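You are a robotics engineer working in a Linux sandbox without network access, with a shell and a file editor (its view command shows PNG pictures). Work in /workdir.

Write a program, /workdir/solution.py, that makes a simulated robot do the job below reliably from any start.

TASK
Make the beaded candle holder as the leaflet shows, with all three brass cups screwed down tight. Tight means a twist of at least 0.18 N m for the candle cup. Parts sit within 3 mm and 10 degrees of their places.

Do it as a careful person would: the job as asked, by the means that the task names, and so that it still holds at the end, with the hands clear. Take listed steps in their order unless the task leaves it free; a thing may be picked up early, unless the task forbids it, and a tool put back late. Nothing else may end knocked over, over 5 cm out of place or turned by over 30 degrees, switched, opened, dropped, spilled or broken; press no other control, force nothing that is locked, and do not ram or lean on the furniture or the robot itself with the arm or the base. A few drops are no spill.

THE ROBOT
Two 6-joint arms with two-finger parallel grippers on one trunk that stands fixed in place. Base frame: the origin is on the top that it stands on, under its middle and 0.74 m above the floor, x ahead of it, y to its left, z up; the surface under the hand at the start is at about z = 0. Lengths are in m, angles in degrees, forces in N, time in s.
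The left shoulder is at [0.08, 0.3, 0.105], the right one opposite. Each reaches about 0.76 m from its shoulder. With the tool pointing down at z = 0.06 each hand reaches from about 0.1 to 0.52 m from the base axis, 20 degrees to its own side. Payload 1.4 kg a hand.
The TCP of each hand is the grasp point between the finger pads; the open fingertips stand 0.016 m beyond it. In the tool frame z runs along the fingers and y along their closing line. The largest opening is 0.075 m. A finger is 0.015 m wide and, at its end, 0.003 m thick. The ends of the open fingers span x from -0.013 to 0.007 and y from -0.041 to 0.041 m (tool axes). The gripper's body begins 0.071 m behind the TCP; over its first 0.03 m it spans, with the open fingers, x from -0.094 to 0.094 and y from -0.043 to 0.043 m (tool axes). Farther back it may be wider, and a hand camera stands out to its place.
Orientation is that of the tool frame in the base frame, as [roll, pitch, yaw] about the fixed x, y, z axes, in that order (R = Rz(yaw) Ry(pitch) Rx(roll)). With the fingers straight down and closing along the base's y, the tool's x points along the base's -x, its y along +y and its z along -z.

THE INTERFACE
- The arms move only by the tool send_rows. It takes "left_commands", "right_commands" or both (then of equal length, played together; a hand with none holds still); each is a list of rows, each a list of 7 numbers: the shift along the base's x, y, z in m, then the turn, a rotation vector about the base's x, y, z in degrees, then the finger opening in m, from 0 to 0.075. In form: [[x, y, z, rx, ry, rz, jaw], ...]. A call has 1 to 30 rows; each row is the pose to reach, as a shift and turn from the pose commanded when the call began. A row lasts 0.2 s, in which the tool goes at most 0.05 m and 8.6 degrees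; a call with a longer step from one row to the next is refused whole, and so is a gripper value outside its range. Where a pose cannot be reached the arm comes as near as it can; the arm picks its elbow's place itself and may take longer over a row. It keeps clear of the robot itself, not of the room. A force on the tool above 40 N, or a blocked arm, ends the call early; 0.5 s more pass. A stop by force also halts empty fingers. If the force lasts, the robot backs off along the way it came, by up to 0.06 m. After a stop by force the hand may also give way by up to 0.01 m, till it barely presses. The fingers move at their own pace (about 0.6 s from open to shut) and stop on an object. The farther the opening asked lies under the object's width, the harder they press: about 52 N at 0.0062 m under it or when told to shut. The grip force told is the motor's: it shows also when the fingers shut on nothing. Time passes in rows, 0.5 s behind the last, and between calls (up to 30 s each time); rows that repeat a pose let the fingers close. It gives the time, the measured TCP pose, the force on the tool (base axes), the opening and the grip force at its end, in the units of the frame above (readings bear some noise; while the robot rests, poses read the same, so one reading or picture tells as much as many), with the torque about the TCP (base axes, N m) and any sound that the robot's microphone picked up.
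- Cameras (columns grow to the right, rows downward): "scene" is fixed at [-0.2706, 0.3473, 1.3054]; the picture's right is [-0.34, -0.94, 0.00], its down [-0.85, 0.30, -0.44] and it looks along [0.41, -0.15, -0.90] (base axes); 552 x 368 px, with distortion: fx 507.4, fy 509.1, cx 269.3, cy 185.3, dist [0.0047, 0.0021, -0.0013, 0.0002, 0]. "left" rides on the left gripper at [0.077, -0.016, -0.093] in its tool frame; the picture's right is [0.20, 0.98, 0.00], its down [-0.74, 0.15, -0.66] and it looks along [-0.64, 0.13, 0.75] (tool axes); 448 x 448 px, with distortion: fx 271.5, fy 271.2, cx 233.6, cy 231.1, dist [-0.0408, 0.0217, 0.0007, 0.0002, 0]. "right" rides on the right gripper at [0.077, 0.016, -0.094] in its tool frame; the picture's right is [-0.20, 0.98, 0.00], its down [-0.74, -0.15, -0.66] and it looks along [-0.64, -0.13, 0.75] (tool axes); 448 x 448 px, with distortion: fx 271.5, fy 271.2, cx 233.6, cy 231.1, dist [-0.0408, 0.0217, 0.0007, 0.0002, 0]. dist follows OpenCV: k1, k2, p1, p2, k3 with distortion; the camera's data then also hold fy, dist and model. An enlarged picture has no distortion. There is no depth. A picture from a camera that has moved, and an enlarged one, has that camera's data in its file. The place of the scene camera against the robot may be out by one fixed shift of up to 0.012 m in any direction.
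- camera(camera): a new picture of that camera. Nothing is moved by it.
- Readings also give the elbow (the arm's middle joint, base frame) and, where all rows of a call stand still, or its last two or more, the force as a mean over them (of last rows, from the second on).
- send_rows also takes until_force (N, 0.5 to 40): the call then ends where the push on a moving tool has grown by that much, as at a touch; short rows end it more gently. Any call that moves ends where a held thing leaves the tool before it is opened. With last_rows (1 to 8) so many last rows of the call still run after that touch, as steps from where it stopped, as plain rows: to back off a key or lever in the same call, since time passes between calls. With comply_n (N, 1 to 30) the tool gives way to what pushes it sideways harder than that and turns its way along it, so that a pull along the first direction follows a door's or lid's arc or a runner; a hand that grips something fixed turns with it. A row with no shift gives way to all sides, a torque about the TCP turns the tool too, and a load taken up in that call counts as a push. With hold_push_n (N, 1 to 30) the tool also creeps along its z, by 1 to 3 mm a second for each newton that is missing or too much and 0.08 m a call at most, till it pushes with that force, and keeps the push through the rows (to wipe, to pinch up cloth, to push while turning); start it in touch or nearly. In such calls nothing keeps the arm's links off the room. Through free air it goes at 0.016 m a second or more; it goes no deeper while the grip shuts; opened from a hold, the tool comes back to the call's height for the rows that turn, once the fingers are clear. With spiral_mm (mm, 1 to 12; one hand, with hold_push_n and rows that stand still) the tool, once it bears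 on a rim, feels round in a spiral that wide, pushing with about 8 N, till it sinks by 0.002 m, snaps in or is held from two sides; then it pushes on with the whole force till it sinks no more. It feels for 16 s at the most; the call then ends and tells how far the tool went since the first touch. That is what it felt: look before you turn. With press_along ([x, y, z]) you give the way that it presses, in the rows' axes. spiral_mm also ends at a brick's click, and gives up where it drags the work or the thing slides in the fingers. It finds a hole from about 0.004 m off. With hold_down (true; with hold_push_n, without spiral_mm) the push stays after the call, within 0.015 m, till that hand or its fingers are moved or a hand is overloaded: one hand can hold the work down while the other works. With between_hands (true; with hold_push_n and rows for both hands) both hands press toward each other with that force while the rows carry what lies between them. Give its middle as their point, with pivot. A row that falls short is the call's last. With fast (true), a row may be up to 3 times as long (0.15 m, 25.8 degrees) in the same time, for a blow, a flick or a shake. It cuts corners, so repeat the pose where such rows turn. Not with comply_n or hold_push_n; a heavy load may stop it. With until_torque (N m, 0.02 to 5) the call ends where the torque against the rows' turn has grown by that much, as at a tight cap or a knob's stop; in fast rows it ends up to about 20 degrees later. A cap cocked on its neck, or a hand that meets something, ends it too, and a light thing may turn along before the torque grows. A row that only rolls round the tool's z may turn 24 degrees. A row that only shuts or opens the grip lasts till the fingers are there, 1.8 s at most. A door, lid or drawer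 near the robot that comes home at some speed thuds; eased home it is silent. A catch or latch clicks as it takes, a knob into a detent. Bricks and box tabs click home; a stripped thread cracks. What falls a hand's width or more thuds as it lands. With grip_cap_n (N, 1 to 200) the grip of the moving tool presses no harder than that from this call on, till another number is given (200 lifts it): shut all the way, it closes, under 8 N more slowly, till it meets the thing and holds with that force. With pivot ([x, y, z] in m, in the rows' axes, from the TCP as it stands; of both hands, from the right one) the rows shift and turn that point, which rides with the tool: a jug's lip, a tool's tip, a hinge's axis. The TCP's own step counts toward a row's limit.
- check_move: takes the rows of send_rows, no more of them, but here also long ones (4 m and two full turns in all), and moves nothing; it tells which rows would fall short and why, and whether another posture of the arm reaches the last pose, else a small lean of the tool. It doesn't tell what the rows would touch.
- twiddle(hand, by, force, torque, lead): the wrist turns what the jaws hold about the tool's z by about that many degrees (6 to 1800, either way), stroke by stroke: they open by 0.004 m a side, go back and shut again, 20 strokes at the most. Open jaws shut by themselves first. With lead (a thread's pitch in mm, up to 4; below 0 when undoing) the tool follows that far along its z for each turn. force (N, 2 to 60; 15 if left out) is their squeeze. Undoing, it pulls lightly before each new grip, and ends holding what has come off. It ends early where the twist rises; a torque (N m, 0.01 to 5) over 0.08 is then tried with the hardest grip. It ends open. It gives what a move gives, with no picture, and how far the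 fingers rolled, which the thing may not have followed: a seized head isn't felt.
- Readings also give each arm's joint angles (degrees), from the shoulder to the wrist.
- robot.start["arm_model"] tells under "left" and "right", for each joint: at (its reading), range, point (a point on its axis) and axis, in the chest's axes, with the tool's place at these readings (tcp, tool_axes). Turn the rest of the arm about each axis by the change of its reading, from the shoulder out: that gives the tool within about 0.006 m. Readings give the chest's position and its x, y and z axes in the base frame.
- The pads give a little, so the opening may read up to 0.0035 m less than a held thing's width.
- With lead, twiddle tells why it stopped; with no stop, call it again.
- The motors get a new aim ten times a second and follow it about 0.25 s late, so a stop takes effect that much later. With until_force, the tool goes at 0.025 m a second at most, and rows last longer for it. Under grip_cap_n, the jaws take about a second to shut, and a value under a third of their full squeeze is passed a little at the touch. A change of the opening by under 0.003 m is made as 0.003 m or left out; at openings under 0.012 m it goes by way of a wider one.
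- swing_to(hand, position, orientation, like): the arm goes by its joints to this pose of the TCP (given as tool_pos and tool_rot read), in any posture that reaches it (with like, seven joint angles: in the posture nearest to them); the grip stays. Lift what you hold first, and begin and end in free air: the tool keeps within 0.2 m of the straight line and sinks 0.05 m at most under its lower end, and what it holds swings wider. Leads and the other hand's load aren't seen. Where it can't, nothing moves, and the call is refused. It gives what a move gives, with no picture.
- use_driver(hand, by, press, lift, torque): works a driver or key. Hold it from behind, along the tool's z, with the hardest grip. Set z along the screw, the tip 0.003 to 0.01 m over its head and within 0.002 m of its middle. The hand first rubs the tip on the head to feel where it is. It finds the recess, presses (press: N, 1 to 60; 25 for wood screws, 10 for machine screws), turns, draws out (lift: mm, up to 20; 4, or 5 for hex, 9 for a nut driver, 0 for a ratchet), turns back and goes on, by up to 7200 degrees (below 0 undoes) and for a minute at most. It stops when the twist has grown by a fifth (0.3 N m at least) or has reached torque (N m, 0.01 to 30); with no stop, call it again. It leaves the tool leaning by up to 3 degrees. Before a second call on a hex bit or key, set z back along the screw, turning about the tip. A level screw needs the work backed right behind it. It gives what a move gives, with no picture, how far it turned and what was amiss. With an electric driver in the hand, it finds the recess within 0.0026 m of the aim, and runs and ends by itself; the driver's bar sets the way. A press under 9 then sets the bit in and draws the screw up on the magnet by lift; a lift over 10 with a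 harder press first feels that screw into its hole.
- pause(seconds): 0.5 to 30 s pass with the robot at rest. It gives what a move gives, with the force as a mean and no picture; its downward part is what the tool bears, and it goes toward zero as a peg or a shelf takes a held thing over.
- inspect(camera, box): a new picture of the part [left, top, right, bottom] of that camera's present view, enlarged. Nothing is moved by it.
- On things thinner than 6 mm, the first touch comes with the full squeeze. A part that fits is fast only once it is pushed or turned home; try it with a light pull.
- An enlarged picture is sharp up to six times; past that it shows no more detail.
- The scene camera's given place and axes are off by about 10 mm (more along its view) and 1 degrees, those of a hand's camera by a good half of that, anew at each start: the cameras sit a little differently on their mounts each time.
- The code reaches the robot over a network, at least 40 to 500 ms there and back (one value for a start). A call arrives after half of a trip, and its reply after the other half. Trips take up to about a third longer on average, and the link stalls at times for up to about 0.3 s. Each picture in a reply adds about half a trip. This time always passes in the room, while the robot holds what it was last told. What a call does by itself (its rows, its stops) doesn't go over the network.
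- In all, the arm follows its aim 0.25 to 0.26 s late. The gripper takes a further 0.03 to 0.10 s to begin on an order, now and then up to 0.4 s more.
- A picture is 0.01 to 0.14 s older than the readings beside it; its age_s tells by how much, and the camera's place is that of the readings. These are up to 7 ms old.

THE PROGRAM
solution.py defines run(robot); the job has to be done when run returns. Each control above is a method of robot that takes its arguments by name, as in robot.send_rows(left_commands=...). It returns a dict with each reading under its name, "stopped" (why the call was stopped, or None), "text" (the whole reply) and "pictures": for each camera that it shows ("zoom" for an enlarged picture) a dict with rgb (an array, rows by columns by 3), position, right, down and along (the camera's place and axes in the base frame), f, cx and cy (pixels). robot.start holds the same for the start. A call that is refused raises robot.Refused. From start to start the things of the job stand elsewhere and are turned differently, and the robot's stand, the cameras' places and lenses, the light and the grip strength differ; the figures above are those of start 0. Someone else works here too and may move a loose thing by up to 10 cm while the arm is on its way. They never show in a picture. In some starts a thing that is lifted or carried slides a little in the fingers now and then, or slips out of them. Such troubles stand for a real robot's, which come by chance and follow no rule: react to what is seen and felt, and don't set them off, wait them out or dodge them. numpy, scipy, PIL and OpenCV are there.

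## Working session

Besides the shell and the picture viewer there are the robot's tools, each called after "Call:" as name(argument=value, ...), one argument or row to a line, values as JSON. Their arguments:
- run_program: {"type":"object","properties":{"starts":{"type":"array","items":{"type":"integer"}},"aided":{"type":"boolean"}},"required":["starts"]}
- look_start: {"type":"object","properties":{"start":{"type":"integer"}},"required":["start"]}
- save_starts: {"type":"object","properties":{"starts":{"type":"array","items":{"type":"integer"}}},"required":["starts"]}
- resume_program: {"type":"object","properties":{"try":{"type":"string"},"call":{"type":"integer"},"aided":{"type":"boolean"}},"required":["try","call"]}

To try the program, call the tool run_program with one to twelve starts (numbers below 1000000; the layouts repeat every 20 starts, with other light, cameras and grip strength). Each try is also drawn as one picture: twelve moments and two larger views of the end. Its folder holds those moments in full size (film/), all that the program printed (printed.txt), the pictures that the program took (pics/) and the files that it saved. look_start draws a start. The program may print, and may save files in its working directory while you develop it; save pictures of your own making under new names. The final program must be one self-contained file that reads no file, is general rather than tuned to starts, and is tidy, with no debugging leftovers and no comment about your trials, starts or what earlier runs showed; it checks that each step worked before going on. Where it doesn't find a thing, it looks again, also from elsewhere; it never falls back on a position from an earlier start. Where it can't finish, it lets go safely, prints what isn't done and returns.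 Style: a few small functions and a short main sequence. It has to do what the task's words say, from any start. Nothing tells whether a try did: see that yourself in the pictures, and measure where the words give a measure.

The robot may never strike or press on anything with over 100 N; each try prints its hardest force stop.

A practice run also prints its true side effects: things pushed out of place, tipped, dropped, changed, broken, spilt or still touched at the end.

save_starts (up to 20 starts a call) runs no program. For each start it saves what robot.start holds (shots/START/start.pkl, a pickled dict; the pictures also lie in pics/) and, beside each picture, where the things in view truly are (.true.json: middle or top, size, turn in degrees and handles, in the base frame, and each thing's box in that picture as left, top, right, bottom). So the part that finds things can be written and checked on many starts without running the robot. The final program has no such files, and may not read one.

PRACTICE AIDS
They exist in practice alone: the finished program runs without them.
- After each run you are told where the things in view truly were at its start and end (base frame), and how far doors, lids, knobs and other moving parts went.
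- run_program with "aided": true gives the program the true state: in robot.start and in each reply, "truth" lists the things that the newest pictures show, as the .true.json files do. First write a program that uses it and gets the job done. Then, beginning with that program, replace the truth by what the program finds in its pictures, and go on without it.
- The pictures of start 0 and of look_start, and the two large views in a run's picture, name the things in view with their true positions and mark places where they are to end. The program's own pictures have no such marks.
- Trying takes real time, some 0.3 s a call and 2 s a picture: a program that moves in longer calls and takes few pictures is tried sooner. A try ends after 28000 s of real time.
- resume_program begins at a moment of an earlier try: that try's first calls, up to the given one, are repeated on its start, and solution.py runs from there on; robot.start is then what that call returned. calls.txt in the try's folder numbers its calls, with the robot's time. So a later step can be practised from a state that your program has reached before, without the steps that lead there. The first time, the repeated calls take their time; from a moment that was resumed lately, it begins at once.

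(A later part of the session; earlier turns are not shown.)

```bash
cd /workdir; cat src/30*.py; cat dev/ed.py dev/strip.py dev/build.sh
```

```text
# ---------------------------------------------------------------- the table, and keeping clear of what is on it

SIDE = {"left": 1, "right": -1}
TRAVEL_HEIGHT = 0.24
LEAFLET_HALF, LEAFLET_SLOPE = 0.21, 0.68  # half its width, and how far it leans back for its height


def hand_spheres(arm, opening):
    """Rows of x, y, z and radius that cover the hand and its camera, in the tool frame."""
    rows = [(x, y, -0.075, 0.014) for x in np.linspace(-0.086, -0.002, 6) for y in np.linspace(-0.05, 0.05, 7)]
    rows += [(0.09 - 0.105 * s, -0.018 * SIDE[arm.hand], -0.106 - 0.019 * s, 0.019 - 0.008 * s)
             for s in np.linspace(0, 1, 7)]
    for z in (0.016, 0.01, 0.003, -0.005, -0.016, -0.03, -0.039, -0.048):
        least, thick = (np.interp(-z, -np.array(FINGER)[:, 0], np.array(FINGER)[:, n]) for n in (1, 2))
        rows += [(x, side * (opening / 2 + y), z, 0) for side in (-1, 1) for y in (0, thick)
                 for x in np.linspace(least, FINGER_EDGE, 2 + int((FINGER_EDGE - least) / 0.012))]
    return np.array(rows)


def arm_links(arm, q):
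    """Spheres that cover the base and upper arm at a posture, and the centres of some round forearm and wrist."""
    true = q + arm.error[:6]
    shoulder = arm.base() @ turn(Z * true[0]) @ shift(LINKS[0][0])
    elbow = shoulder @ turn(Y * true[1]) @ shift(LINKS[1][0])
    bend = apply(elbow @ turn(Y * (true[2] - 90)), LINKS[2][0])
    wrist = apply(arm.pose_at(q), [-WRIST_TO_TCP, Z * 0.05 - WRIST_TO_TCP])
    upper = np.vstack([np.linspace([*arm.base()[:3, 3], 0.061], [*apply(arm.base(), Z * 0.1), 0.061], 8),
                       np.linspace([*shoulder[:3, 3], 0.04], [*elbow[:3, 3], 0.04], 12)])
    return upper, np.vstack([np.linspace(elbow[:3, 3], bend, 6), wrist])


class Bench:
    """Both arms, and what is known of the things on the table."""

    def __init__(self, robot):
        self.arms = [Arm(robot, hand) for hand in SHOULDER]
        self.foot = self.board = self.leaflet = None
        self.loose, self.stacks = [], [[], [], []]
        self.tried = []  # the grasps that were tried for the present part
        self.lookouts = itertools.cycle((1, 0.8, 0.9))  # each look round is from other places

    def ground(self, points):
        """Height of the foot, the board or the table under points."""
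        foot, board = (np.asarray(points)[..., :2] @ pose[:2, :2] - pose[:2, 3] @ pose[:2, :2]
                       for pose in (self.foot, self.board))
        return np.where(beyond(foot, FOOT_HALF) < 0, FOOT_TOP, BOARD_TOP * (beyond(board, BOARD_HALF) < 0))

    def stack_top(self, rod):
        return FOOT_TOP + sum(kind.height for kind in self.stacks[rod])

    def stacked(self):
        """The parts on the rods, with their poses on the foot."""
        return [Part(kind, shift([x, y, FOOT_TOP + sum(k.height for k in stack[:n]) + kind.height / 2]))
                for (x, y, _), stack in zip(RODS, self.stacks) for n, kind in enumerate(stack)]

    def posts(self, ignore):
        """Upright cylinders round what stands on the table: x, y, radius and height."""
        rows = [(0, 0, 0.05, 2)] + [(*arm.base()[:2, 3], 0.045, 0.12) for arm in self.arms]
        rows += [(*part.pose[:2, 3], part.kind.bulk, part.pose[2, 3] + part.kind.bulk)
                 for part in self.loose if part not in ignore]
        for rod, tip in enumerate(apply(self.foot, RODS)):
            rows.append((*tip[:2], ROD_RADIUS, tip[2]))
            if rod not in ignore and self.stacks[rod]:
                rows.append((*tip[:2], CUP.radius, self.stack_top(rod)))
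        return np.array(rows)

    def distance(self, points, ignore=()):
        """How far points are at least from what stands on the table, but for some parts or stacks."""
        posts = self.posts(ignore)
        aside = np.linalg.norm(points[:, None, :2] - posts[:, :2], axis=2) - posts[:, 2]
        to_posts = np.maximum(aside, points[:, 2:] - posts[:, 3]).min(1)
        to_foot = beyond(apply(inverse(self.foot), points), [*FOOT_HALF, FOOT_TOP])
        to_plates = beyond(abs(points) - SHOULDER["left"], [0.045, 0.105, 0.025])
        x, y, z = apply(inverse(self.leaflet), points).T
        to_leaflet = np.max([0.8 * (LEAFLET_SLOPE * z - x) - 0.005, abs(y) - LEAFLET_HALF - 0.005, z - 0.27], axis=0)
        x, y, z = (points - self.board[:3, 3]).T
        to_care_kit = np.max([0.8 * (LEAFLET_SLOPE * z - x), y + 0.485, z - 0.27], axis=0)
        return np.min([to_posts, to_foot, to_plates, to_leaflet, to_care_kit], axis=0)

    def in_the_open(self, place):
        """Whether a loose part could lie at a place on the ground."""
        return self.distance(place[None] + Z * 0.008, self.loose)[0] > 0.006 and place[1] > self.board[1, 3] - 0.48

    def clearance(self, arm, q, hand, ignore=()):
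        """The arm's least distances from the things and from the ground, with the given spheres as its hand."""
        upper, forearm = arm_links(arm, q)
        centres = np.vstack([apply(arm.pose_at(q), hand[:, :3]), forearm])
        radii = np.append(hand[:, 3], [0.042] * len(forearm))
        to_own_arm = np.linalg.norm(centres[:len(hand), None] - upper[:, :3], axis=2) - upper[:, 3] - hand[:, 3:]
        to_things = np.minimum(self.distance(centres, ignore), SIDE[arm.hand] * centres[:, 1] + 0.24) - radii
        to_ground = np.minimum(centres[:, 2], beyond(apply(inverse(self.board), centres), [*BOARD_HALF, BOARD_TOP]))
        return min(to_things.min(), to_own_arm.min()), (to_ground - radii).min()


def raised(arm, q, reach=0.44):
    """A posture high over the one given, no farther out than reach."""
    out = arm.pose_at(q)[:2, 3] - arm.base()[:2, 3]
    for lean in range(14, 50, 3):
        high = polar(q[0], np.clip(np.linalg.norm(out), 0.2, reach), TRAVEL_HEIGHT, lean)
        if joint_room(high) > 1:
            break
    return np.array([q[0], *high[1:4], q[4] / 2, q[5]])


def free_way(bench, arm, goal):
    """Postures along the simplest way to a pose that keeps well clear of everything."""
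    start, end = arm.joints(), arm.joints_for(goal)
    tip = [*arm.load.pose[:3, 3], arm.load.kind.bulk] if arm.load else [0, 0, 0.012, 0.01]
    hand = np.vstack([hand_spheres(arm, arm.opening()), tip])

    def room(q):
        return min(bench.clearance(arm, q, hand)) if joint_room(q) > -2 else -1

    def level_with(q, other):
        return arm.joints_for(shift(Z * (arm.pose_at(other) - arm.pose_at(q))[2, 3]) @ arm.pose_at(q))

    up, down = raised(arm, start), raised(arm, end)
    near, far = raised(arm, start, 0.2), raised(arm, end, 0.2)
    needed, ways = min(0.025, room(start), room(end)) - 0.003, []
    ahead = np.array([0.7, 1, 1, 1, 1, 0.7])
    for vias in ([], [level_with(end, start)], [level_with(start, end)], [up], [down], [up, down], [near, far],
                 [up, near, far, down], [near * ahead, far * ahead], [up * ahead, down * ahead],
                 [up * ahead, near * ahead, far * ahead, down * ahead]):
        stops = [start, *vias, end]
        if min(map(joint_room, stops)) > -2:
            postures = [q for a, b in zip(stops, stops[1:]) for q in arm.arc(a, b)]
            ways.append((min(needed, *map(room, postures)), -len(vias), postures))
            if ways[-1][0] >= needed:
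                return postures
    if not ways or max(way[0] for way in ways) < 0.005:
        raise Trouble("there is no free way")
    return max(ways, key=lambda way: way[:2])[2]


def travel(bench, arm, goal):
    """Takes a hand through free air to a pose, with the other hand out of the way."""
    for other in bench.arms:
        if other is not arm and gap(other.pose(), other.rest()) > 0.04:
            other.go(free_way(bench, other, other.rest()))
    arm.go(free_way(bench, arm, goal))
def sub(f,*pairs):
    s=open('/workdir/'+f).read()
    for a,b in zip(pairs[::2],pairs[1::2]):
        assert s.count(a)==1,(f,a,s.count(a))
        s=s.replace(a,b)
    open('/workdir/'+f,'w').write(s)
"""src/*.py without the log(...) statements -> /workdir/solution.py"""
import ast, glob, re, sys
text = ''.join(open(f).read() for f in sorted(glob.glob('/workdir/src/*.py')))
lines, drop = text.split('\n'), set()
for node in ast.walk(ast.parse(text)):
    if isinstance(node, ast.Expr) and isinstance(node.value, ast.Call) and getattr(node.value.func, 'id', '') == 'log':
        drop |= set(range(node.lineno - 1, node.end_lineno))
text = '\n'.join(l for n, l in enumerate(lines) if n not in drop)
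tree = ast.parse(text)
open(sys.argv[1] if sys.argv[1:] else '/workdir/solution.py', 'w').write(text)
print(len(text.split('\n')), 'lines')
for n, l in enumerate(text.split('\n')):
    if len(l) > 120: print('long', n + 1, len(l), l.strip()[:70])
names = re.findall(r'[A-Za-z_]\w*', text)
for node in ast.walk(tree):
    if isinstance(node, (ast.FunctionDef, ast.ClassDef)) and names.count(node.name) < 2 and node.name[:2] != '__': print('unused', node.name)
    if isinstance(node, ast.FunctionDef):
        loads = {x.id for x in ast.walk(node) if isinstance(x, ast.Name) and isinstance(x.ctx, ast.Load)}
        stores = {x.id for x in ast.walk(node) if isinstance(x, ast.Name) and isinstance(x.ctx, ast.Store)} | {a.arg for a in node.args.args}
        if stores - loads - {'_', 'self'}: print('unused in', node.name, stores - loads - {'_', 'self'})
        if node.end_lineno - node.lineno > 24: print('big', node.name, node.end_lineno - node.lineno + 1)
    if isinstance(node, ast.Attribute) and isinstance(node.ctx, ast.Store) and names.count(node.attr) < 2: print('unused attr', node.attr)
for node in tree.body:
    if isinstance(node, ast.Assign):
        for x in ast.walk(node):
            if isinstance(x, ast.Name) and isinstance(x.ctx, ast.Store) and names.count(x.id) < 2: print('unused const', x.id)
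import builtins
defined = {x.id for x in ast.walk(tree) if isinstance(x, ast.Name) and isinstance(x.ctx, ast.Store)} | {x.name for x in ast.walk(tree) if isinstance(x, (ast.FunctionDef, ast.ClassDef, ast.ExceptHandler))} | {x.arg for x in ast.walk(tree) if isinstance(x, ast.arg)} | set(dir(builtins)) | {'np', 'cv2', 'itertools'}
print('undefined', {x.id for x in ast.walk(tree) if isinstance(x, ast.Name)} - defined)
#!/bin/bash
# build.sh [extra files]: src/*.py + extras -> solution.py
cd /workdir; cat src/*.py "$@" > solution.py; python -m pyflakes solution.py 2>/dev/null | head; python -m py_compile solution.py
```

```bash
cd /workdir; cat src/50*.py src/60*.py
```

```text
# ---------------------------------------------------------------- choosing grasps

HOVER, OVER_TIP, JAW_ROOM = 0.05, 0.006, 0.014
ROD_LEANS = (25, 30, 35, 40, 20)  # of the fingers to a part's axis, for putting it on a rod
DETOUR_LEANS = (15, 0, 30, -10, -20, 40, -30, 50, -40, 60, -50, 70, -60, 80, -70)
GROUND_LEANS = (-20, 38)  # the least and the most with which the hand can stand a part down
EASY_REACH = 0.23  # at this distance from the arm's base the hand can lean both ways
TWISTS = np.arange(-60, 61, 10)


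def merit(bench, arm, poses, hand, ignore=()):
    """1 where the arm has ample room at all these poses, 0 or less where it has too little."""
    postures = [arm.joints_for(pose) for pose in poses]
    worst = min(1, (min(map(joint_room, postures)) - 1) / 8)
    for q in postures:
        if worst > 0:
            to_things, to_ground = bench.clearance(arm, q, hand, ignore)
            worst = min(worst, (to_things - 0.002) / 0.012, (to_ground + 0.0005) / 0.0015)
    return worst


def best_of(choices):
    """The choice whose first entry is highest, or None where that is not above zero."""
    return max((choice for choice in choices if choice and choice[0] > 0), key=lambda choice: choice[0], default=None)


def outward(arm, point):
    """Bearing of a point from the arm's base."""
    return bearing(point - arm.base()[:3, 3])


def twist_of(arm, pose):
    """How far the hand is turned from pointing away from the arm's base."""
    return angle_between(np.cross(pose[:3, 1], Z), (pose - arm.base())[:3, 3] * [1, 1, 0])


def lean_of(load):
    """The fingers' lean to the axis of a held part."""
    return np.degrees(np.arctan2(-load.pose[0, 2], -load.pose[2, 2]))


def alike(a, b, distance=0.02):
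    return gap(a, b) < distance and np.linalg.norm(rotation_vector(a @ inverse(b))) < 25


def square_grasps(part, lean):
    """The opening and the tool's poses for gripping a part across its axis, the fingers at a lean to it."""
    ends = [part.pose] + [part.pose @ turn(X * 180)] * (part.kind is not CUP)
    return part.kind.grip_width + JAW_ROOM, [end @ turn(Z * heading) @ part.kind.grip(lean)
                                             for end in ends for heading in range(0, 360, 10)]


def rough_grasps(part, lean):
    """The same for gripping it as if it were a ball."""
    return 2 * part.kind.bulk + 0.01, [shift(part.pose[:3, 3]) @ attitude(heading, lean) @ shift(Z * -back)
                                       for back in (0.008, 0.0115) for heading in range(0, 360, 10)]


class Grasp:
    def __init__(self, arm, jaw, pose):
        self.arm, self.jaw, self.pose = arm, jaw, pose


def best_grasp(bench, part, arm, jaw, poses):
    """The merit of the best of some grasps of a part, and that grasp."""
    def ease_of(pose):
        ease = 1 - twist_of(arm, pose) / 300 - abs(pose[2, 1]) - abs(pose[:3, 1] @ part.pose[:3, 2]) / 2
        return ease * 0.6 ** sum(alike(pose, old) for old in bench.tried)

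    hand, best = hand_spheres(arm, jaw), (0, None)
    poses = [pose for pose in poses if abs(pose[2, 1]) < 0.26 and pose[2, 2] < -0.6]
    for pose in sorted(poses, key=ease_of, reverse=True):
        if ease_of(pose) > best[0]:
            room = merit(bench, arm, [pose, shift(Z * 0.02) @ pose, shift(Z * HOVER) @ pose], hand, [part])
            best = best_of([best, (room * ease_of(pose), Grasp(arm, jaw, pose))]) or best
    return best


def on_rod(foot, rod, height, heading, back=0):
    """Pose of a part whose middle is at a height over a rod's tip, or drawn back from there."""
    return foot @ shift(RODS[rod] + Z * height) @ turn(Z * heading) @ shift(X * -back)


def seat_height(bench, rod, kind):
    """Height over a rod's tip of the middle of the next part in its place."""
    return bench.stack_top(rod) + kind.height / 2 - RODS[rod, 2]


def waiting(foot, rod, kind, heading):
    """Pose of a part that is held a little before and above a rod, where the camera sees both."""
    return on_rod(foot, rod, kind.height / 2 + 0.02, heading, 0.03) @ turn(Y * -8)


def best_headings(bench, arm, rod, load):
    """The merit, and the least and greatest heading, for putting a held part on a rod. A cup needs a wide range."""
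    kind, hand, grip = load.kind, hand_spheres(arm, load.kind.grip_width + JAW_ROOM), inverse(load.pose)
    headings = outward(arm, apply(bench.foot, RODS[rod])) + TWISTS
    heights = kind.height / 2 + OVER_TIP + 0.005, max(seat_height(bench, rod, kind), -0.025)
    rooms = [merit(bench, arm, [on_rod(bench.foot, rod, height, heading) @ grip for height in heights], hand, [rod])
             for heading in headings]
    choices = []
    for first, last in itertools.combinations_with_replacement(range(len(headings)), 2):
        if (kind is CUP) == (last > first) and (first + last) % 2 == 0:
            ease = min(rooms[first:last + 1]) * (1 - abs(TWISTS[first] + TWISTS[last]) / 600)
            choices.append((ease * ((last - first) / 12 if kind is CUP else 1), headings[first], headings[last]))
    for ease, first, last in sorted(choices, reverse=True):
        if ease > 0 and merit(bench, arm, [waiting(bench.foot, rod, kind, (first + last) / 2) @ grip], hand) > 0.1:
            return ease, first, last
    return 0, None, None


def rod_options(bench, kind, rod):
    """The arms and leans with which a kind of part can be put on a rod: merit, arm, lean, the best first."""
    options = [(best_headings(bench, arm, rod, Part(kind, inverse(kind.grip(lean))))[0] * (1 - abs(lean - 26) / 100),
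                arm, lean) for arm in bench.arms for lean in ROD_LEANS]
    options.sort(key=lambda option: -option[0])
    if options[0][0] <= 0:
        raise Trouble("the rod is out of reach")
    return [option for option in options if option[0] > 0.4 * options[0][0]]


def direct_plan(bench, part, options):
    """The merit of the best grasp from which a part can go straight to its rod, and that grasp; or None."""
    best = None
    for ease, arm, lean in options:
        if not best or ease > best[0]:
            room, grasp = best_grasp(bench, part, arm, *square_grasps(part, lean))
            best = best_of([best, (ease * room * (room > 0.2), grasp)])
    return best


def detour_plan(bench, part):
    """The same for a grasp from which it can be stood down somewhere else."""
    best, styles = None, ((square_grasps, 1), (rough_grasps, 0.2))
    for (grasps, worth), lean, arm in itertools.product(styles, DETOUR_LEANS, bench.arms):
        ease = worth * (1 - abs(lean - 15) / 400 - abs(lean - np.clip(lean, *GROUND_LEANS)) / 70)
        if not best or ease > best[0]:
            room, grasp = best_grasp(bench, part, arm, *grasps(part, lean))
            best = best_of([best, (ease * room, grasp)])
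    return best


def free_spots(bench, near):
    """Level places with nothing round them, those nearest to a point first."""
    spots = np.insert(PLAN[50:220:10, 90:450:10].reshape(-1, 2), 2, 0, axis=1)
    spots[:, 2] = bench.ground(spots)
    level = np.all([bench.ground(spots + aside) == spots[:, 2] for aside in rings([(0.028, 0)], 8)], axis=0)
    spots = spots[level & (bench.distance(spots + Z * 0.01) > 0.04)]
    return spots[np.linalg.norm(spots - near, axis=1).argsort()]


def standing_plan(bench, arm, options):
    """The tool's pose for standing the held part down, if possible where it can be taken straight to its rod."""
    kind, lean = arm.load.kind, np.clip(lean_of(arm.load), *GROUND_LEANS)
    hand, choices = hand_spheres(arm, arm.opening() + JAW_ROOM), []
    for spot in free_spots(bench, apply(arm.base() @ turn(Z * outward(arm, arm.pose()[:3, 3])), X * EASY_REACH)):
        for twist in (0, 30, -30, 60, -60):
            pose = attitude(outward(arm, spot) + twist, lean)
            pose[:3, 3] = spot - [*(pose @ arm.load.pose)[:2, 3], apply(pose, arm.load.points())[:, 2].min()]
            if merit(bench, arm, [shift(Z * 0.004) @ pose, shift(Z * HOVER) @ pose], hand) > 0.7:
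                onward = direct_plan(bench, Part(kind, shift(spot + Z * kind.height / 2)), options)
                choices.append((0.01 + (onward[0] / options[0][0] if onward else 0), pose))
                break
        if choices and (choices[-1][0] > 0.7 or not options):
            break
    if not choices:
        raise Trouble("there is no free spot within reach")
    return best_of(choices)[1]


# ---------------------------------------------------------------- picking up and standing down

GRIP_FORCE = 32
EMPTY = 0.011  # fingers that shut farther than this hold no part
CLEAR_SHARE = 0.66  # of a part's edges must show for it to count as seen
FREE_SPREAD = np.array([0.005, 0.005, 0.005, 15, 15])


def find_part(arm, kind, point, span, turns):
    """Takes a close look at a point. Returns the pose of a part of that kind there, or None."""
    tool = arm.pose()
    sight = Sight(arm.close_up(apply(inverse(tool), point), 2 * (kind.bulk + span) + 0.012))
    pose, share = sight.search(kind, [inverse(tool) @ shift(point) @ way for way in turns], span, FREE_SPREAD)
    log("  find", kind.name, (apply(tool, pose[:3, 3]) - point) * 1e3, tilt_of(tool @ pose), share, show=(sight, kind, pose))
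    return tool @ pose if share > CLEAR_SHARE else None


def locate(bench, arm, part):
    """Updates a loose part's pose from close by. Returns how much too high this arm places it."""
    pose = find_part(arm, part.kind, part.pose[:3, 3], 0.016, all_turns(part.kind))
    if pose is not None:
        points = Part(part.kind, pose).points()
        too_high = (points[:, 2] - bench.ground(points)).min()
        if abs(too_high) < 0.02:
            too_high = np.clip(too_high, -0.002, 0.006)
            part.pose = shift(Z * -too_high) @ pose
            return too_high
    raise Trouble(f"the {part.kind.name} is not where it was")


def check_grip(arm):
    if not EMPTY < arm.opening() < 2 * arm.load.kind.bulk + 0.003:
        raise Trouble(f"the {arm.load.kind.name} is not in the fingers")


def held_across(arm):
    return abs(arm.opening() + 0.002 - arm.load.kind.grip_width) < 0.005


def look_at_load(arm):
    """Measures how the held part sits in the fingers."""
    check_grip(arm)
    kind, before = arm.load.kind, arm.load.pose
    sight = Sight(arm.close_up(before[:3, 3], 2 * kind.bulk + 0.025))
    guesses = [before @ turn([x, y, 0]) for x in (0, -12, 12) for y in (0, -12, 12, -24, 24)]
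    pose, share = sight.search(kind, guesses, 0.009, np.array([0.002, 0.002, 0.002, 10, 10]))
    if share < CLEAR_SHARE:
        pose, share = sight.search(kind, [before @ way for way in all_turns(kind)], 0.012, FREE_SPREAD)
    log("  load", pose[:3, 3] * 1e3, (pose - before)[:3, 3] * 1e3, angle_between(pose[:3, 2], before[:3, 2]), share,
        arm.opening(), show=(sight, kind, pose))
    if share < CLEAR_SHARE:
        raise Trouble(f"the {kind.name} is not clearly seen in the fingers")
    if kind is not CUP and pose[:3, 2] @ [-0.3, 0, -1] < 0:
        pose = pose @ turn(X * 180)
    arm.load = Part(kind, pose @ turn(Z * (bearing(pose[1, :3]) - 90)))


def let_go(arm):
    arm.set_jaw(min(max(arm.opening(), arm.load.kind.grip_width) + JAW_ROOM, WIDE))
    arm.load = None


def grasp_plan(bench, part, options):
    """The best grasp for picking a part up, or None."""
    plan = direct_plan(bench, part, options) or detour_plan(bench, part)
    return plan and plan[1]


def hover(bench, part, grasp):
    """Brings the open hand over a grasp and looks at the part. Returns how much too high this arm places it."""
    grasp.arm.set_jaw(grasp.jaw)
    travel(bench, grasp.arm, shift(Z * HOVER) @ grasp.pose)
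    return locate(bench, grasp.arm, part)


def pick_up(bench, part, options):
    """Goes over a part, looks, and lifts it with the best grasp. Returns the arm."""
    first = grasp_plan(bench, part, options) or grasp_plan(bench, Part(part.kind, shift(Z * 0.05) @ part.pose), options)
    grasp = first
    try:
        if first:
            too_high = hover(bench, part, first)
            grasp = grasp_plan(bench, part, options)
        if not grasp:
            raise Trouble(f"the {part.kind.name} cannot be grasped")
        if (grasp.arm, grasp.jaw) != (first.arm, first.jaw) or not alike(first.pose, grasp.pose):
            before, too_high = part.pose, hover(bench, part, grasp)
            grasp.pose = shift((part.pose - before)[:3, 3]) @ grasp.pose
        log("pick", part.kind.name, grasp.arm.hand, part.pose[:3, 3] * 1e3, grasp.jaw * 1e3, too_high * 1e3, np.degrees(np.arccos(-grasp.pose[2, 2])), twist_of(grasp.arm, grasp.pose))
        take(bench, grasp.arm, part, grasp.pose, too_high)
        return grasp.arm
    finally:
        bench.tried += [(grasp or first).pose] if first else []


def take(bench, arm, part, grasp, too_high):
    held, grasp = inverse(grasp) @ part.pose, shift(Z * too_high) @ grasp
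    arm.glide(shift(Z * 0.03) @ grasp)
    arm.settle(shift(Z * 0.03) @ grasp, 0.0015)
    for _ in range(2):
        arm.glide(shift(Z * 0.003) @ grasp, 0.007)
        if (arm.pose() - grasp)[2, 3] < 0.01:
            break
    else:
        raise Trouble("something is in the way of the fingers")
    arm.settle(shift(Z * 0.003) @ grasp, 0.001, 2)
    arm.lower(grasp)
    arm.set_jaw(0, GRIP_FORCE)
    bench.loose.remove(part)
    arm.load = Part(part.kind, held)
    check_grip(arm)
    arm.lift(HOVER)
    look_at_load(arm)


def stand_down(bench, arm, options):
    """Stands the held part on a free spot, as nearly upright as the grasp allows."""
    pose, kind = standing_plan(bench, arm, options), arm.load.kind
    travel(bench, arm, shift(Z * HOVER) @ pose)
    check_grip(arm)
    arm.glide(shift(Z * 0.012) @ pose, 0.008)
    arm.settle(shift(Z * 0.012) @ pose, 0.001, 2)
    arm.lower(shift(Z * 0.0015) @ pose)
    place = (arm.pose() @ arm.load.pose)[:3, 3]
    log("stand", place * 1e3, tilt_of(arm.pose() @ arm.load.pose))
    let_go(arm)
    arm.lift(HOVER)
    bench.loose.append(Part(kind, shift([*place[:2], bench.ground(place) + kind.height / 2])))
    return bench.loose[-1]


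def fetch(bench, kind, rod):
    """Gets a part of a kind into a hand that can put it on a rod, by way of the table if need be."""
    options = rod_options(bench, kind, rod)
    parts = [part for part in bench.loose if part.kind is kind]
    if not parts:
        raise Trouble(f"no {kind.name} is to be seen")
    part = max(parts, key=lambda part: (direct_plan(bench, part, options) or [0])[0]
               - gap(part.pose, bench.foot @ shift(RODS[rod] * 5)) / 2)
    for _ in range(4):
        arm = pick_up(bench, part, options)
        if fit_for_rod(bench, arm, rod):
            return arm
        part = stand_down(bench, arm, options)
    raise Trouble(f"no good grasp of the {kind.name} was found")


def fit_for_rod(bench, arm, rod):
    """Whether the held part can go on a rod as it sits in the fingers."""
    return held_across(arm) and 10 < lean_of(arm.load) < 48 and abs(arm.load.pose[1, 2]) < 0.3 \
        and best_headings(bench, arm, rod, arm.load)[0] > 0.08
```

```bash
cd /workdir; cat src/70*.py src/80*.py src/35*.py
```

```text
# ---------------------------------------------------------------- putting parts on the rods

# Aims ahead of a rod and beside it, try after try. The soft arm gives way outward as it pushes down.
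AIMS = np.array([(-0.3, 0), (1.5, 0), (-2.3, 0), (-0.5, 2), (-0.5, -2), (-4.3, 0), (3.3, 0)]) / 1000
CUP_AIM_SLOPE = np.array([-0.00012, 0])  # a cup's aim moves by this for each degree that the fingers lean more


def stand_by(bench, arm, rod, load):
    """Brings the hand before a rod. Returns its heading and a picture from there."""
    ease, least, most = best_headings(bench, arm, rod, load)
    if ease <= 0:
        raise Trouble("the rod is out of reach")
    travel(bench, arm, waiting(bench.foot, rod, load.kind, (least + most) / 2) @ inverse(load.pose))
    return (least + most) / 2, arm.look()


def hole_at(arm, site, rod):
    """Where the lower end of the held part's hole is, from a rod's tip."""
    return apply(inverse(site) @ arm.pose() @ arm.load.pose, Z * -arm.load.kind.height / 2) - RODS[rod]


def align(bench, arm, rod, heading, view, aside):
    """Brings the held part just over a rod's tip. Returns the foot's pose as seen from there."""
    def goal(site, over):
        return on_rod(site, rod, arm.load.kind.height / 2 + over, heading) @ shift([*aside, 0]) @ inverse(arm.load.pose)

    first = fit_site(bench, [view], rod)
    arm.glide(goal(first, OVER_TIP + 0.004), 0.008)
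    arm.settle(goal(first, OVER_TIP), 0.001, 2)
    site = fit_site(bench, [view, arm.look()], rod)
    look_at_load(arm)
    log("  est", *[hole_at(arm, s, rod) * 1e3 for s in (bench.foot, first, site, site)], heading, truth=(arm, rod))
    arm.settle(goal(site, 0.0045), 0.0006, 4)
    log("  aligned", hole_at(arm, site, rod) * 1e3, truth=(arm, rod))
    return site


def push_on(arm, site, rod, depth, enough):
    """Lowers the held part's hole to a depth under a rod's tip. Where it is held up, it is pushed on in small
    circles, for its chamfer to find the tip. Then the push is eased."""
    pressed = 0
    for radius in (0, 0.002):
        start, way = arm.pose(), depth + hole_at(arm, site, rod)[2]
        if way > depth - enough - 0.001:
            turns = np.linspace(0, 4 * np.pi, 17 if radius else 8)[1:]
            path = [[radius * (np.cos(a) - 1), radius * np.sin(a), -way * a / turns[-1]] for a in turns] + [Z * -way]
            ahead = turn(Z * (bearing(start[:3, 1]) - 90))
            arm.play([arm.joints_for(shift(apply(ahead, step)) @ start) for step in path], until_force=25)
            pressed += way - (start - arm.pose())[2, 3]
            log("  push", hole_at(arm, site, rod) * 1e3, pressed * 1e3, arm.force(), truth=(arm, rod))
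    if pressed > 0.005:
        arm.lift(pressed - 0.004)


def put_on(bench, arm, rod):
    """Sets the held part's hole onto a rod. Returns the foot's pose as seen from there."""
    depth, enough = (0.008, 0.003) if arm.load.kind is CUP else (0.01, 0.0055)
    for aside in AIMS:
        heading, view = stand_by(bench, arm, rod, arm.load)
        look_at_load(arm)
        if not fit_for_rod(bench, arm, rod):
            break
        if arm.load.kind is CUP:
            aside = aside + CUP_AIM_SLOPE * (lean_of(arm.load) - ROD_LEANS[0])
        site = align(bench, arm, rod, heading, view, aside)
        upright = arm.load.pose[:3, 2]
        push_on(arm, site, rod, depth, enough)
        look_at_load(arm)
        hole = hole_at(arm, site, rod)
        log("  bottom", hole * 1e3, truth=(arm, rod))
        if hole[2] < -enough and np.hypot(*hole[:2]) < 0.005 and angle_between(upright, arm.load.pose[:3, 2]) < 14:
            return site
        arm.lift(0.03)
        look_at_load(arm)
    raise Trouble(f"the {arm.load.kind.name} does not go onto the rod")


def slide_down(bench, arm, rod):
    """Takes a bead that is on a rod as far down as the hand can go."""
    kind, start, drop = arm.load.kind, arm.pose(), 0
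    to_seat = (start @ arm.load.pose)[2, 3] - bench.stack_top(rod) - kind.height / 2 - 0.003
    hand = hand_spheres(arm, kind.grip_width + JAW_ROOM)
    for further in np.linspace(0, max(to_seat, 0), 25):
        if merit(bench, arm, [shift(Z * -further) @ start], hand, [rod]) < 0.15:
            break
        drop = further
    log("  slide", drop * 1e3, to_seat * 1e3)
    arm.lower(shift(Z * -drop) @ start, 0.004)


def find_on_rod(bench, kind, rod):
    """Looks for a part on top of a rod's stack, from up to three sides.
    Returns the arm, its lean, the foot's pose and the part's height over the tip, or None."""
    options = rod_options(bench, kind, rod)
    _, arm, lean = min(options, key=lambda option: gap(option[1].pose(), bench.foot) // 0.35)
    arm.set_jaw(0.06)
    heading, view = stand_by(bench, arm, rod, Part(kind, inverse(kind.grip(lean))))
    for aside in (0, 25, -25):
        if aside:
            travel(bench, arm, waiting(bench.foot, rod, kind, heading + aside) @ turn(Y * -5) @ kind.grip(lean))
            view = arm.look()
        site = fit_site(bench, [view], rod)
        seat = on_rod(site, rod, seat_height(bench, rod, kind), heading)
        pose = find_part(arm, kind, seat[:3, 3], 0.008, [np.eye(4)])
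        if pose is not None and np.hypot(*(pose - seat)[:2, 3]) < 0.006 and -0.005 < (pose - seat)[2, 3] < 0.008:
            log("SEEN", kind.name, rod, (pose - seat)[:3, 3] * 1e3)
            return arm, lean, site, (pose - seat)[2, 3]


# ---------------------------------------------------------------- screwing

CUP_CAUGHT, CUP_SEATED = 0.013, 0.009  # heights of a cup's middle over the tip at the thread's two ends
TURN_FORCE, TIGHTENING_FORCES = 24, (55, 65, 75)
SEATED_TORQUE = 0.13
TIGHT_TORQUES = {4: 0.29, 2: 0.42}  # as a mean of so many readings, which are noisy


class Strokes:
    """A hand that turns the cup on a rod clockwise, from its first to its last heading and again."""

    def __init__(self, bench, arm, rod, site):
        self.arm, self.rod, self.site, self.turned = arm, rod, site, 0
        _, self.last, self.first = best_headings(bench, arm, rod, arm.load)
        if self.first is None:
            raise Trouble("there is no room to turn the cup")

    def heading(self):
        return self.last + (bearing((self.arm.pose() @ self.arm.load.pose)[:3, 1]) - self.last + 30) % 360 - 120

    def pose(self, heading):
        height = max(CUP_CAUGHT - self.turned / 360e3, CUP_SEATED)
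        return on_rod(self.site, self.rod, height, heading) @ inverse(self.arm.load.pose)

    def swing(self, end, **options):
        start = self.heading()
        headings = [*np.linspace(start, end, int(abs(end - start) / 6) + 2)[1:], end]
        return self.arm.play([self.arm.joints_for(self.pose(heading)) for heading in headings], **options)

    def square_up(self):
        """Makes the next grips square, and so high that the fingertips stay clear of the cup's dish."""
        load = self.arm.load
        load.pose = shift(Y * load.pose[1, 3]) @ inverse(shift(Z * 0.002) @ CUP.grip(lean_of(load)))

    def go_back(self):
        self.arm.set_jaw(CUP.grip_width + 0.01)
        self.swing(self.first)
        self.arm.settle(self.pose(self.first), 0.001, 2)

    def regrip(self, force):
        self.go_back()
        self.arm.set_jaw(0, force)
        if not held_across(self.arm):
            raise Trouble("the cup is not between the fingers")

    def stroke(self):
        """Tells whether the stroke met resistance."""
        start, stopped = self.heading(), self.swing(self.last, until_torque=SEATED_TORQUE)
        self.turned += start - self.heading()
        log("  stroke", self.turned, np.array(self.arm.reply[self.arm.hand + "_moment"]) * 100, self.arm.force(), self.arm.opening(), (self.arm.pose() - self.pose(self.heading()))[:3, 3] * 1e3, (stopped or "")[:50], truth=(self.arm, self.rod))
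        return bool(stopped)

    def twists(self, steps, friction=np.inf):
        """Turns on in small steps, at most till the cup is tight. Gives the twist read after each."""
        found = []
        while len(found) < steps and not tight(found, friction):
            axis = shift((self.arm.pose() @ self.arm.load.pose)[:3, 3])
            self.arm.glide(axis @ turn(Z * -3.5) @ inverse(axis) @ self.arm.pose())
            found.append(self.arm.reply[self.arm.hand + "_moment"][2])
            log("   step", found[-1], self.heading(), self.arm.force(), self.arm.opening(), truth=(self.arm, self.rod))
        log("  twists", friction, np.array(found) * 100, truth=(self.arm, self.rod))
        return found


def tight(twists, friction):
    return any(len(twists) >= count and np.mean(twists[-count:]) - friction > least
               for count, least in TIGHT_TORQUES.items())


def screw_down(bench, arm, rod, site):
    """Turns the held cup down its thread and tightens it."""
    strokes, forces = Strokes(bench, arm, rod, site), list(TIGHTENING_FORCES)
    seated = strokes.stroke()
    strokes.square_up()
    strokes.go_back()
    friction = np.median(strokes.twists(7))
    for _ in range(50):
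        if seated or strokes.turned > 1700:
            strokes.regrip(forces[0])
            twists = strokes.twists(15, friction)
            if tight(twists, friction):
                return
            seated = np.mean(twists[-6:]) - friction > SEATED_TORQUE
            forces = forces[1:] if seated else forces
        if not forces or strokes.turned > 2400:
            break
        if not seated:
            strokes.regrip(TURN_FORCE)
            seated = strokes.stroke()
    raise Trouble("the cup does not get tight")


def grip_on_rod(arm, lean, site, rod, height):
    """Takes hold again of a cup that is on a rod at a height over its place."""
    grasp = on_rod(site, rod, CUP_SEATED + height, bearing(arm.pose()[:3, 1]) - 90) @ CUP.grip(lean)
    arm.glide(shift(Z * 0.03) @ grasp, 0.008)
    arm.glide(grasp, 0.005)
    arm.settle(grasp, 0.001)
    arm.set_jaw(0, TURN_FORCE)
    arm.load = Part(CUP, inverse(CUP.grip(lean)))


# ---------------------------------------------------------------- the job

ATTEMPTS = 10
MISHAPS = (Trouble, ValueError, cv2.error)  # the last two come of pictures or poses that make no sense


def clear_hands(bench):
    """Lifts the hands out of the work and stands down what they still hold."""
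    for arm in bench.arms:
        arm.lift(np.clip(0.21 - arm.pose()[2, 3], 0, 0.05))
        if arm.load and arm.opening() < EMPTY:
            let_go(arm)
        if arm.load:
            stand_down(bench, arm, [])


def finish(bench, arm, rod, site):
    """Takes a held part that is on a rod to its place. Whatever happens, the hand lets go and withdraws."""
    start = arm.pose()
    try:
        if arm.load.kind is CUP:
            screw_down(bench, arm, rod, site)
        else:
            slide_down(bench, arm, rod)
    finally:
        let_go(arm)
        arm.lift((start - arm.pose())[2, 3] + 0.028)


def add_part(bench, kind, rod, after_trouble):
    """Gets a part to its place and looks whether it is there. After trouble it begins by taking stock."""
    there = None
    if after_trouble:
        clear_hands(bench)
        list_parts(bench, look_round(bench))
        there = find_on_rod(bench, kind, rod)
    else:
        log("STEP", kind.name, rod, state=bench)
        bench.tried = []
    if not there:
        arm = fetch(bench, kind, rod)
        finish(bench, arm, rod, put_on(bench, arm, rod))
    elif kind is CUP:
        arm, lean, site, height = there
        grip_on_rod(arm, lean, site, rod, height)
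        finish(bench, arm, rod, site)
    there = find_on_rod(bench, kind, rod)
    if not there or kind is CUP and there[-1] > 0.003:
        raise Trouble(f"the {kind.name} is not in its place")
    bench.stacks[rod].append(kind)


def park(bench):
    clear_hands(bench)
    for arm in bench.arms:
        travel(bench, arm, arm.rest())


def persist(step, attempts):
    """Repeats a step till it works, telling it whether it has failed before. Tells whether it worked."""
    for count in range(attempts):
        try:
            step(count > 0)
            return True
        except MISHAPS as trouble:
            print("Trouble:", trouble)
    return False


def run(robot):
    bench, to_do = Bench(robot), list(ORDER)
    if persist(lambda again: survey(bench), 3):
        while to_do and persist(lambda again: add_part(bench, *to_do[0], again), ATTEMPTS):
            to_do.pop(0)
        if not persist(lambda again: park(bench), 3):
            print("Not done: drawing the hands back")
    for kind, rod in to_do:
        print(f"Not done: the {kind.name} on the {('short', 'middle', 'long')[rod]} rod")


# ---------------------------------------------------------------- finding things

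GROUND_COLOURS = np.array([[(-0.045, -0.06, 0), (0.07, 0.07, 0.25)], [(-0.2, 0.01, -0.05), (0.1, 0.07, 0.3)]])


def colour_code(view):
    """For each pixel, logarithms of red to green, of green to blue and of its brightness to the table's."""
    red, green, blue = np.moveaxis(np.log(blur(view.rgb, 0.8) + 8), -1, 0)
    light, pixels = (red + green + blue) / 3, view.project(np.insert(PLAN[30:200:8, 80:480:8], 2, 0, axis=-1))
    table = sample(light, pixels)[sample(view.open_sight(), pixels) > 0.99]
    return np.dstack([red - green, green - blue, light - np.median(table if len(table) else light)])


def likeness(view):
    """For each pixel, how likely it shows each kind of part."""
    colours, code = np.array([kind.colour for kind in KINDS] + list(GROUND_COLOURS)), colour_code(view)
    odds = np.exp(-0.5 * (((code[:, :, None] - colours[:, 0]) / colours[:, 1]) ** 2).sum(-1))
    return np.float32(odds / (odds.sum(-1, keepdims=True) + 0.02))[..., :len(KINDS)]


def spot_leaflet(bench, views):
    """Where the leaflet's white lower edge stands behind the board."""
    def pattern(grid):
        x, y = grid[..., 0], abs(grid[..., 1]) - LEAFLET_HALF
        strip = (x > 0.002) & (x < 0.02)
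        return strip & (y < 0), (x > -0.016) & (x < -0.002) & (y < 0), strip & (y > 0.004) & (y < 0.04)

    white = from_above(views, 0.004, lambda view: np.clip(colour_code(view)[..., 2] / 0.2 - 0.5, -1, 1))
    behind = apply(bench.board, X * 0.17)
    score, place = best_place(white, pattern, range(-6, 7, 2), behind, 0.12)
    return level_pose(place if score > 0.3 else [*behind[:2], 0])


def cover(view, mask, points):
    """Clears those pixels of a mask that show the convex body round some points."""
    ahead = points[apply(inverse(view.camera()), points)[:, 2] > 0.02]
    if len(ahead):
        cv2.fillConvexPoly(mask, cv2.convexHull(view.project(ahead).astype(np.int32)), 0)


def table_sight(bench, view):
    """Mask of the pixels that show neither the hand, nor the leaflet, nor the rods with what is on them."""
    sheet = [(z * LEAFLET_SLOPE - 0.003, y, z) for y in np.linspace(-0.215, 0.215, 12) for z in np.linspace(0, 0.27, 8)]
    mask = view.open_sight(0.004)
    cover(view, mask, apply(bench.leaflet, sheet))
    for rod, tip in enumerate(apply(bench.foot, RODS)):
        cover(view, mask, tip + rings([(0.005, FOOT_TOP - tip[2]), (0.005, 0.002)], 8))
        if bench.stacks[rod]:
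            cover(view, mask, tip + rings([(0.023, FOOT_TOP - tip[2]), (0.023, bench.stack_top(rod) - tip[2])], 8))
    return mask


def spot_parts(bench, views):
    """Patches that have the colour and size of a part: their clearness, kind and place, the clearest first."""
    ground, found = bench.ground(PLAN), []
    plan = from_above(views, ground + 0.015, likeness, lambda view: table_sight(bench, view))
    for kind, layer in zip(KINDS, np.moveaxis(plan, -1, 0)):
        layer = blur(layer.copy(), 0.45 * kind.radius / CELL) - blur(layer.copy(), 1.5 * kind.radius / CELL)
        peaks = (layer == cv2.dilate(layer, np.ones((17, 17)))) & (layer > 0.15)
        found += [(layer[i, j], kind, np.array([*PLAN[i, j], ground[i, j]])) for i, j in np.argwhere(peaks)]
    found = [entry for entry in sorted(found, key=lambda entry: -entry[0]) if bench.in_the_open(entry[2])]
    return [entry for n, entry in enumerate(found)
            if all(np.linalg.norm(entry[2] - other[2]) > 0.022 for other in found[:n])]
```

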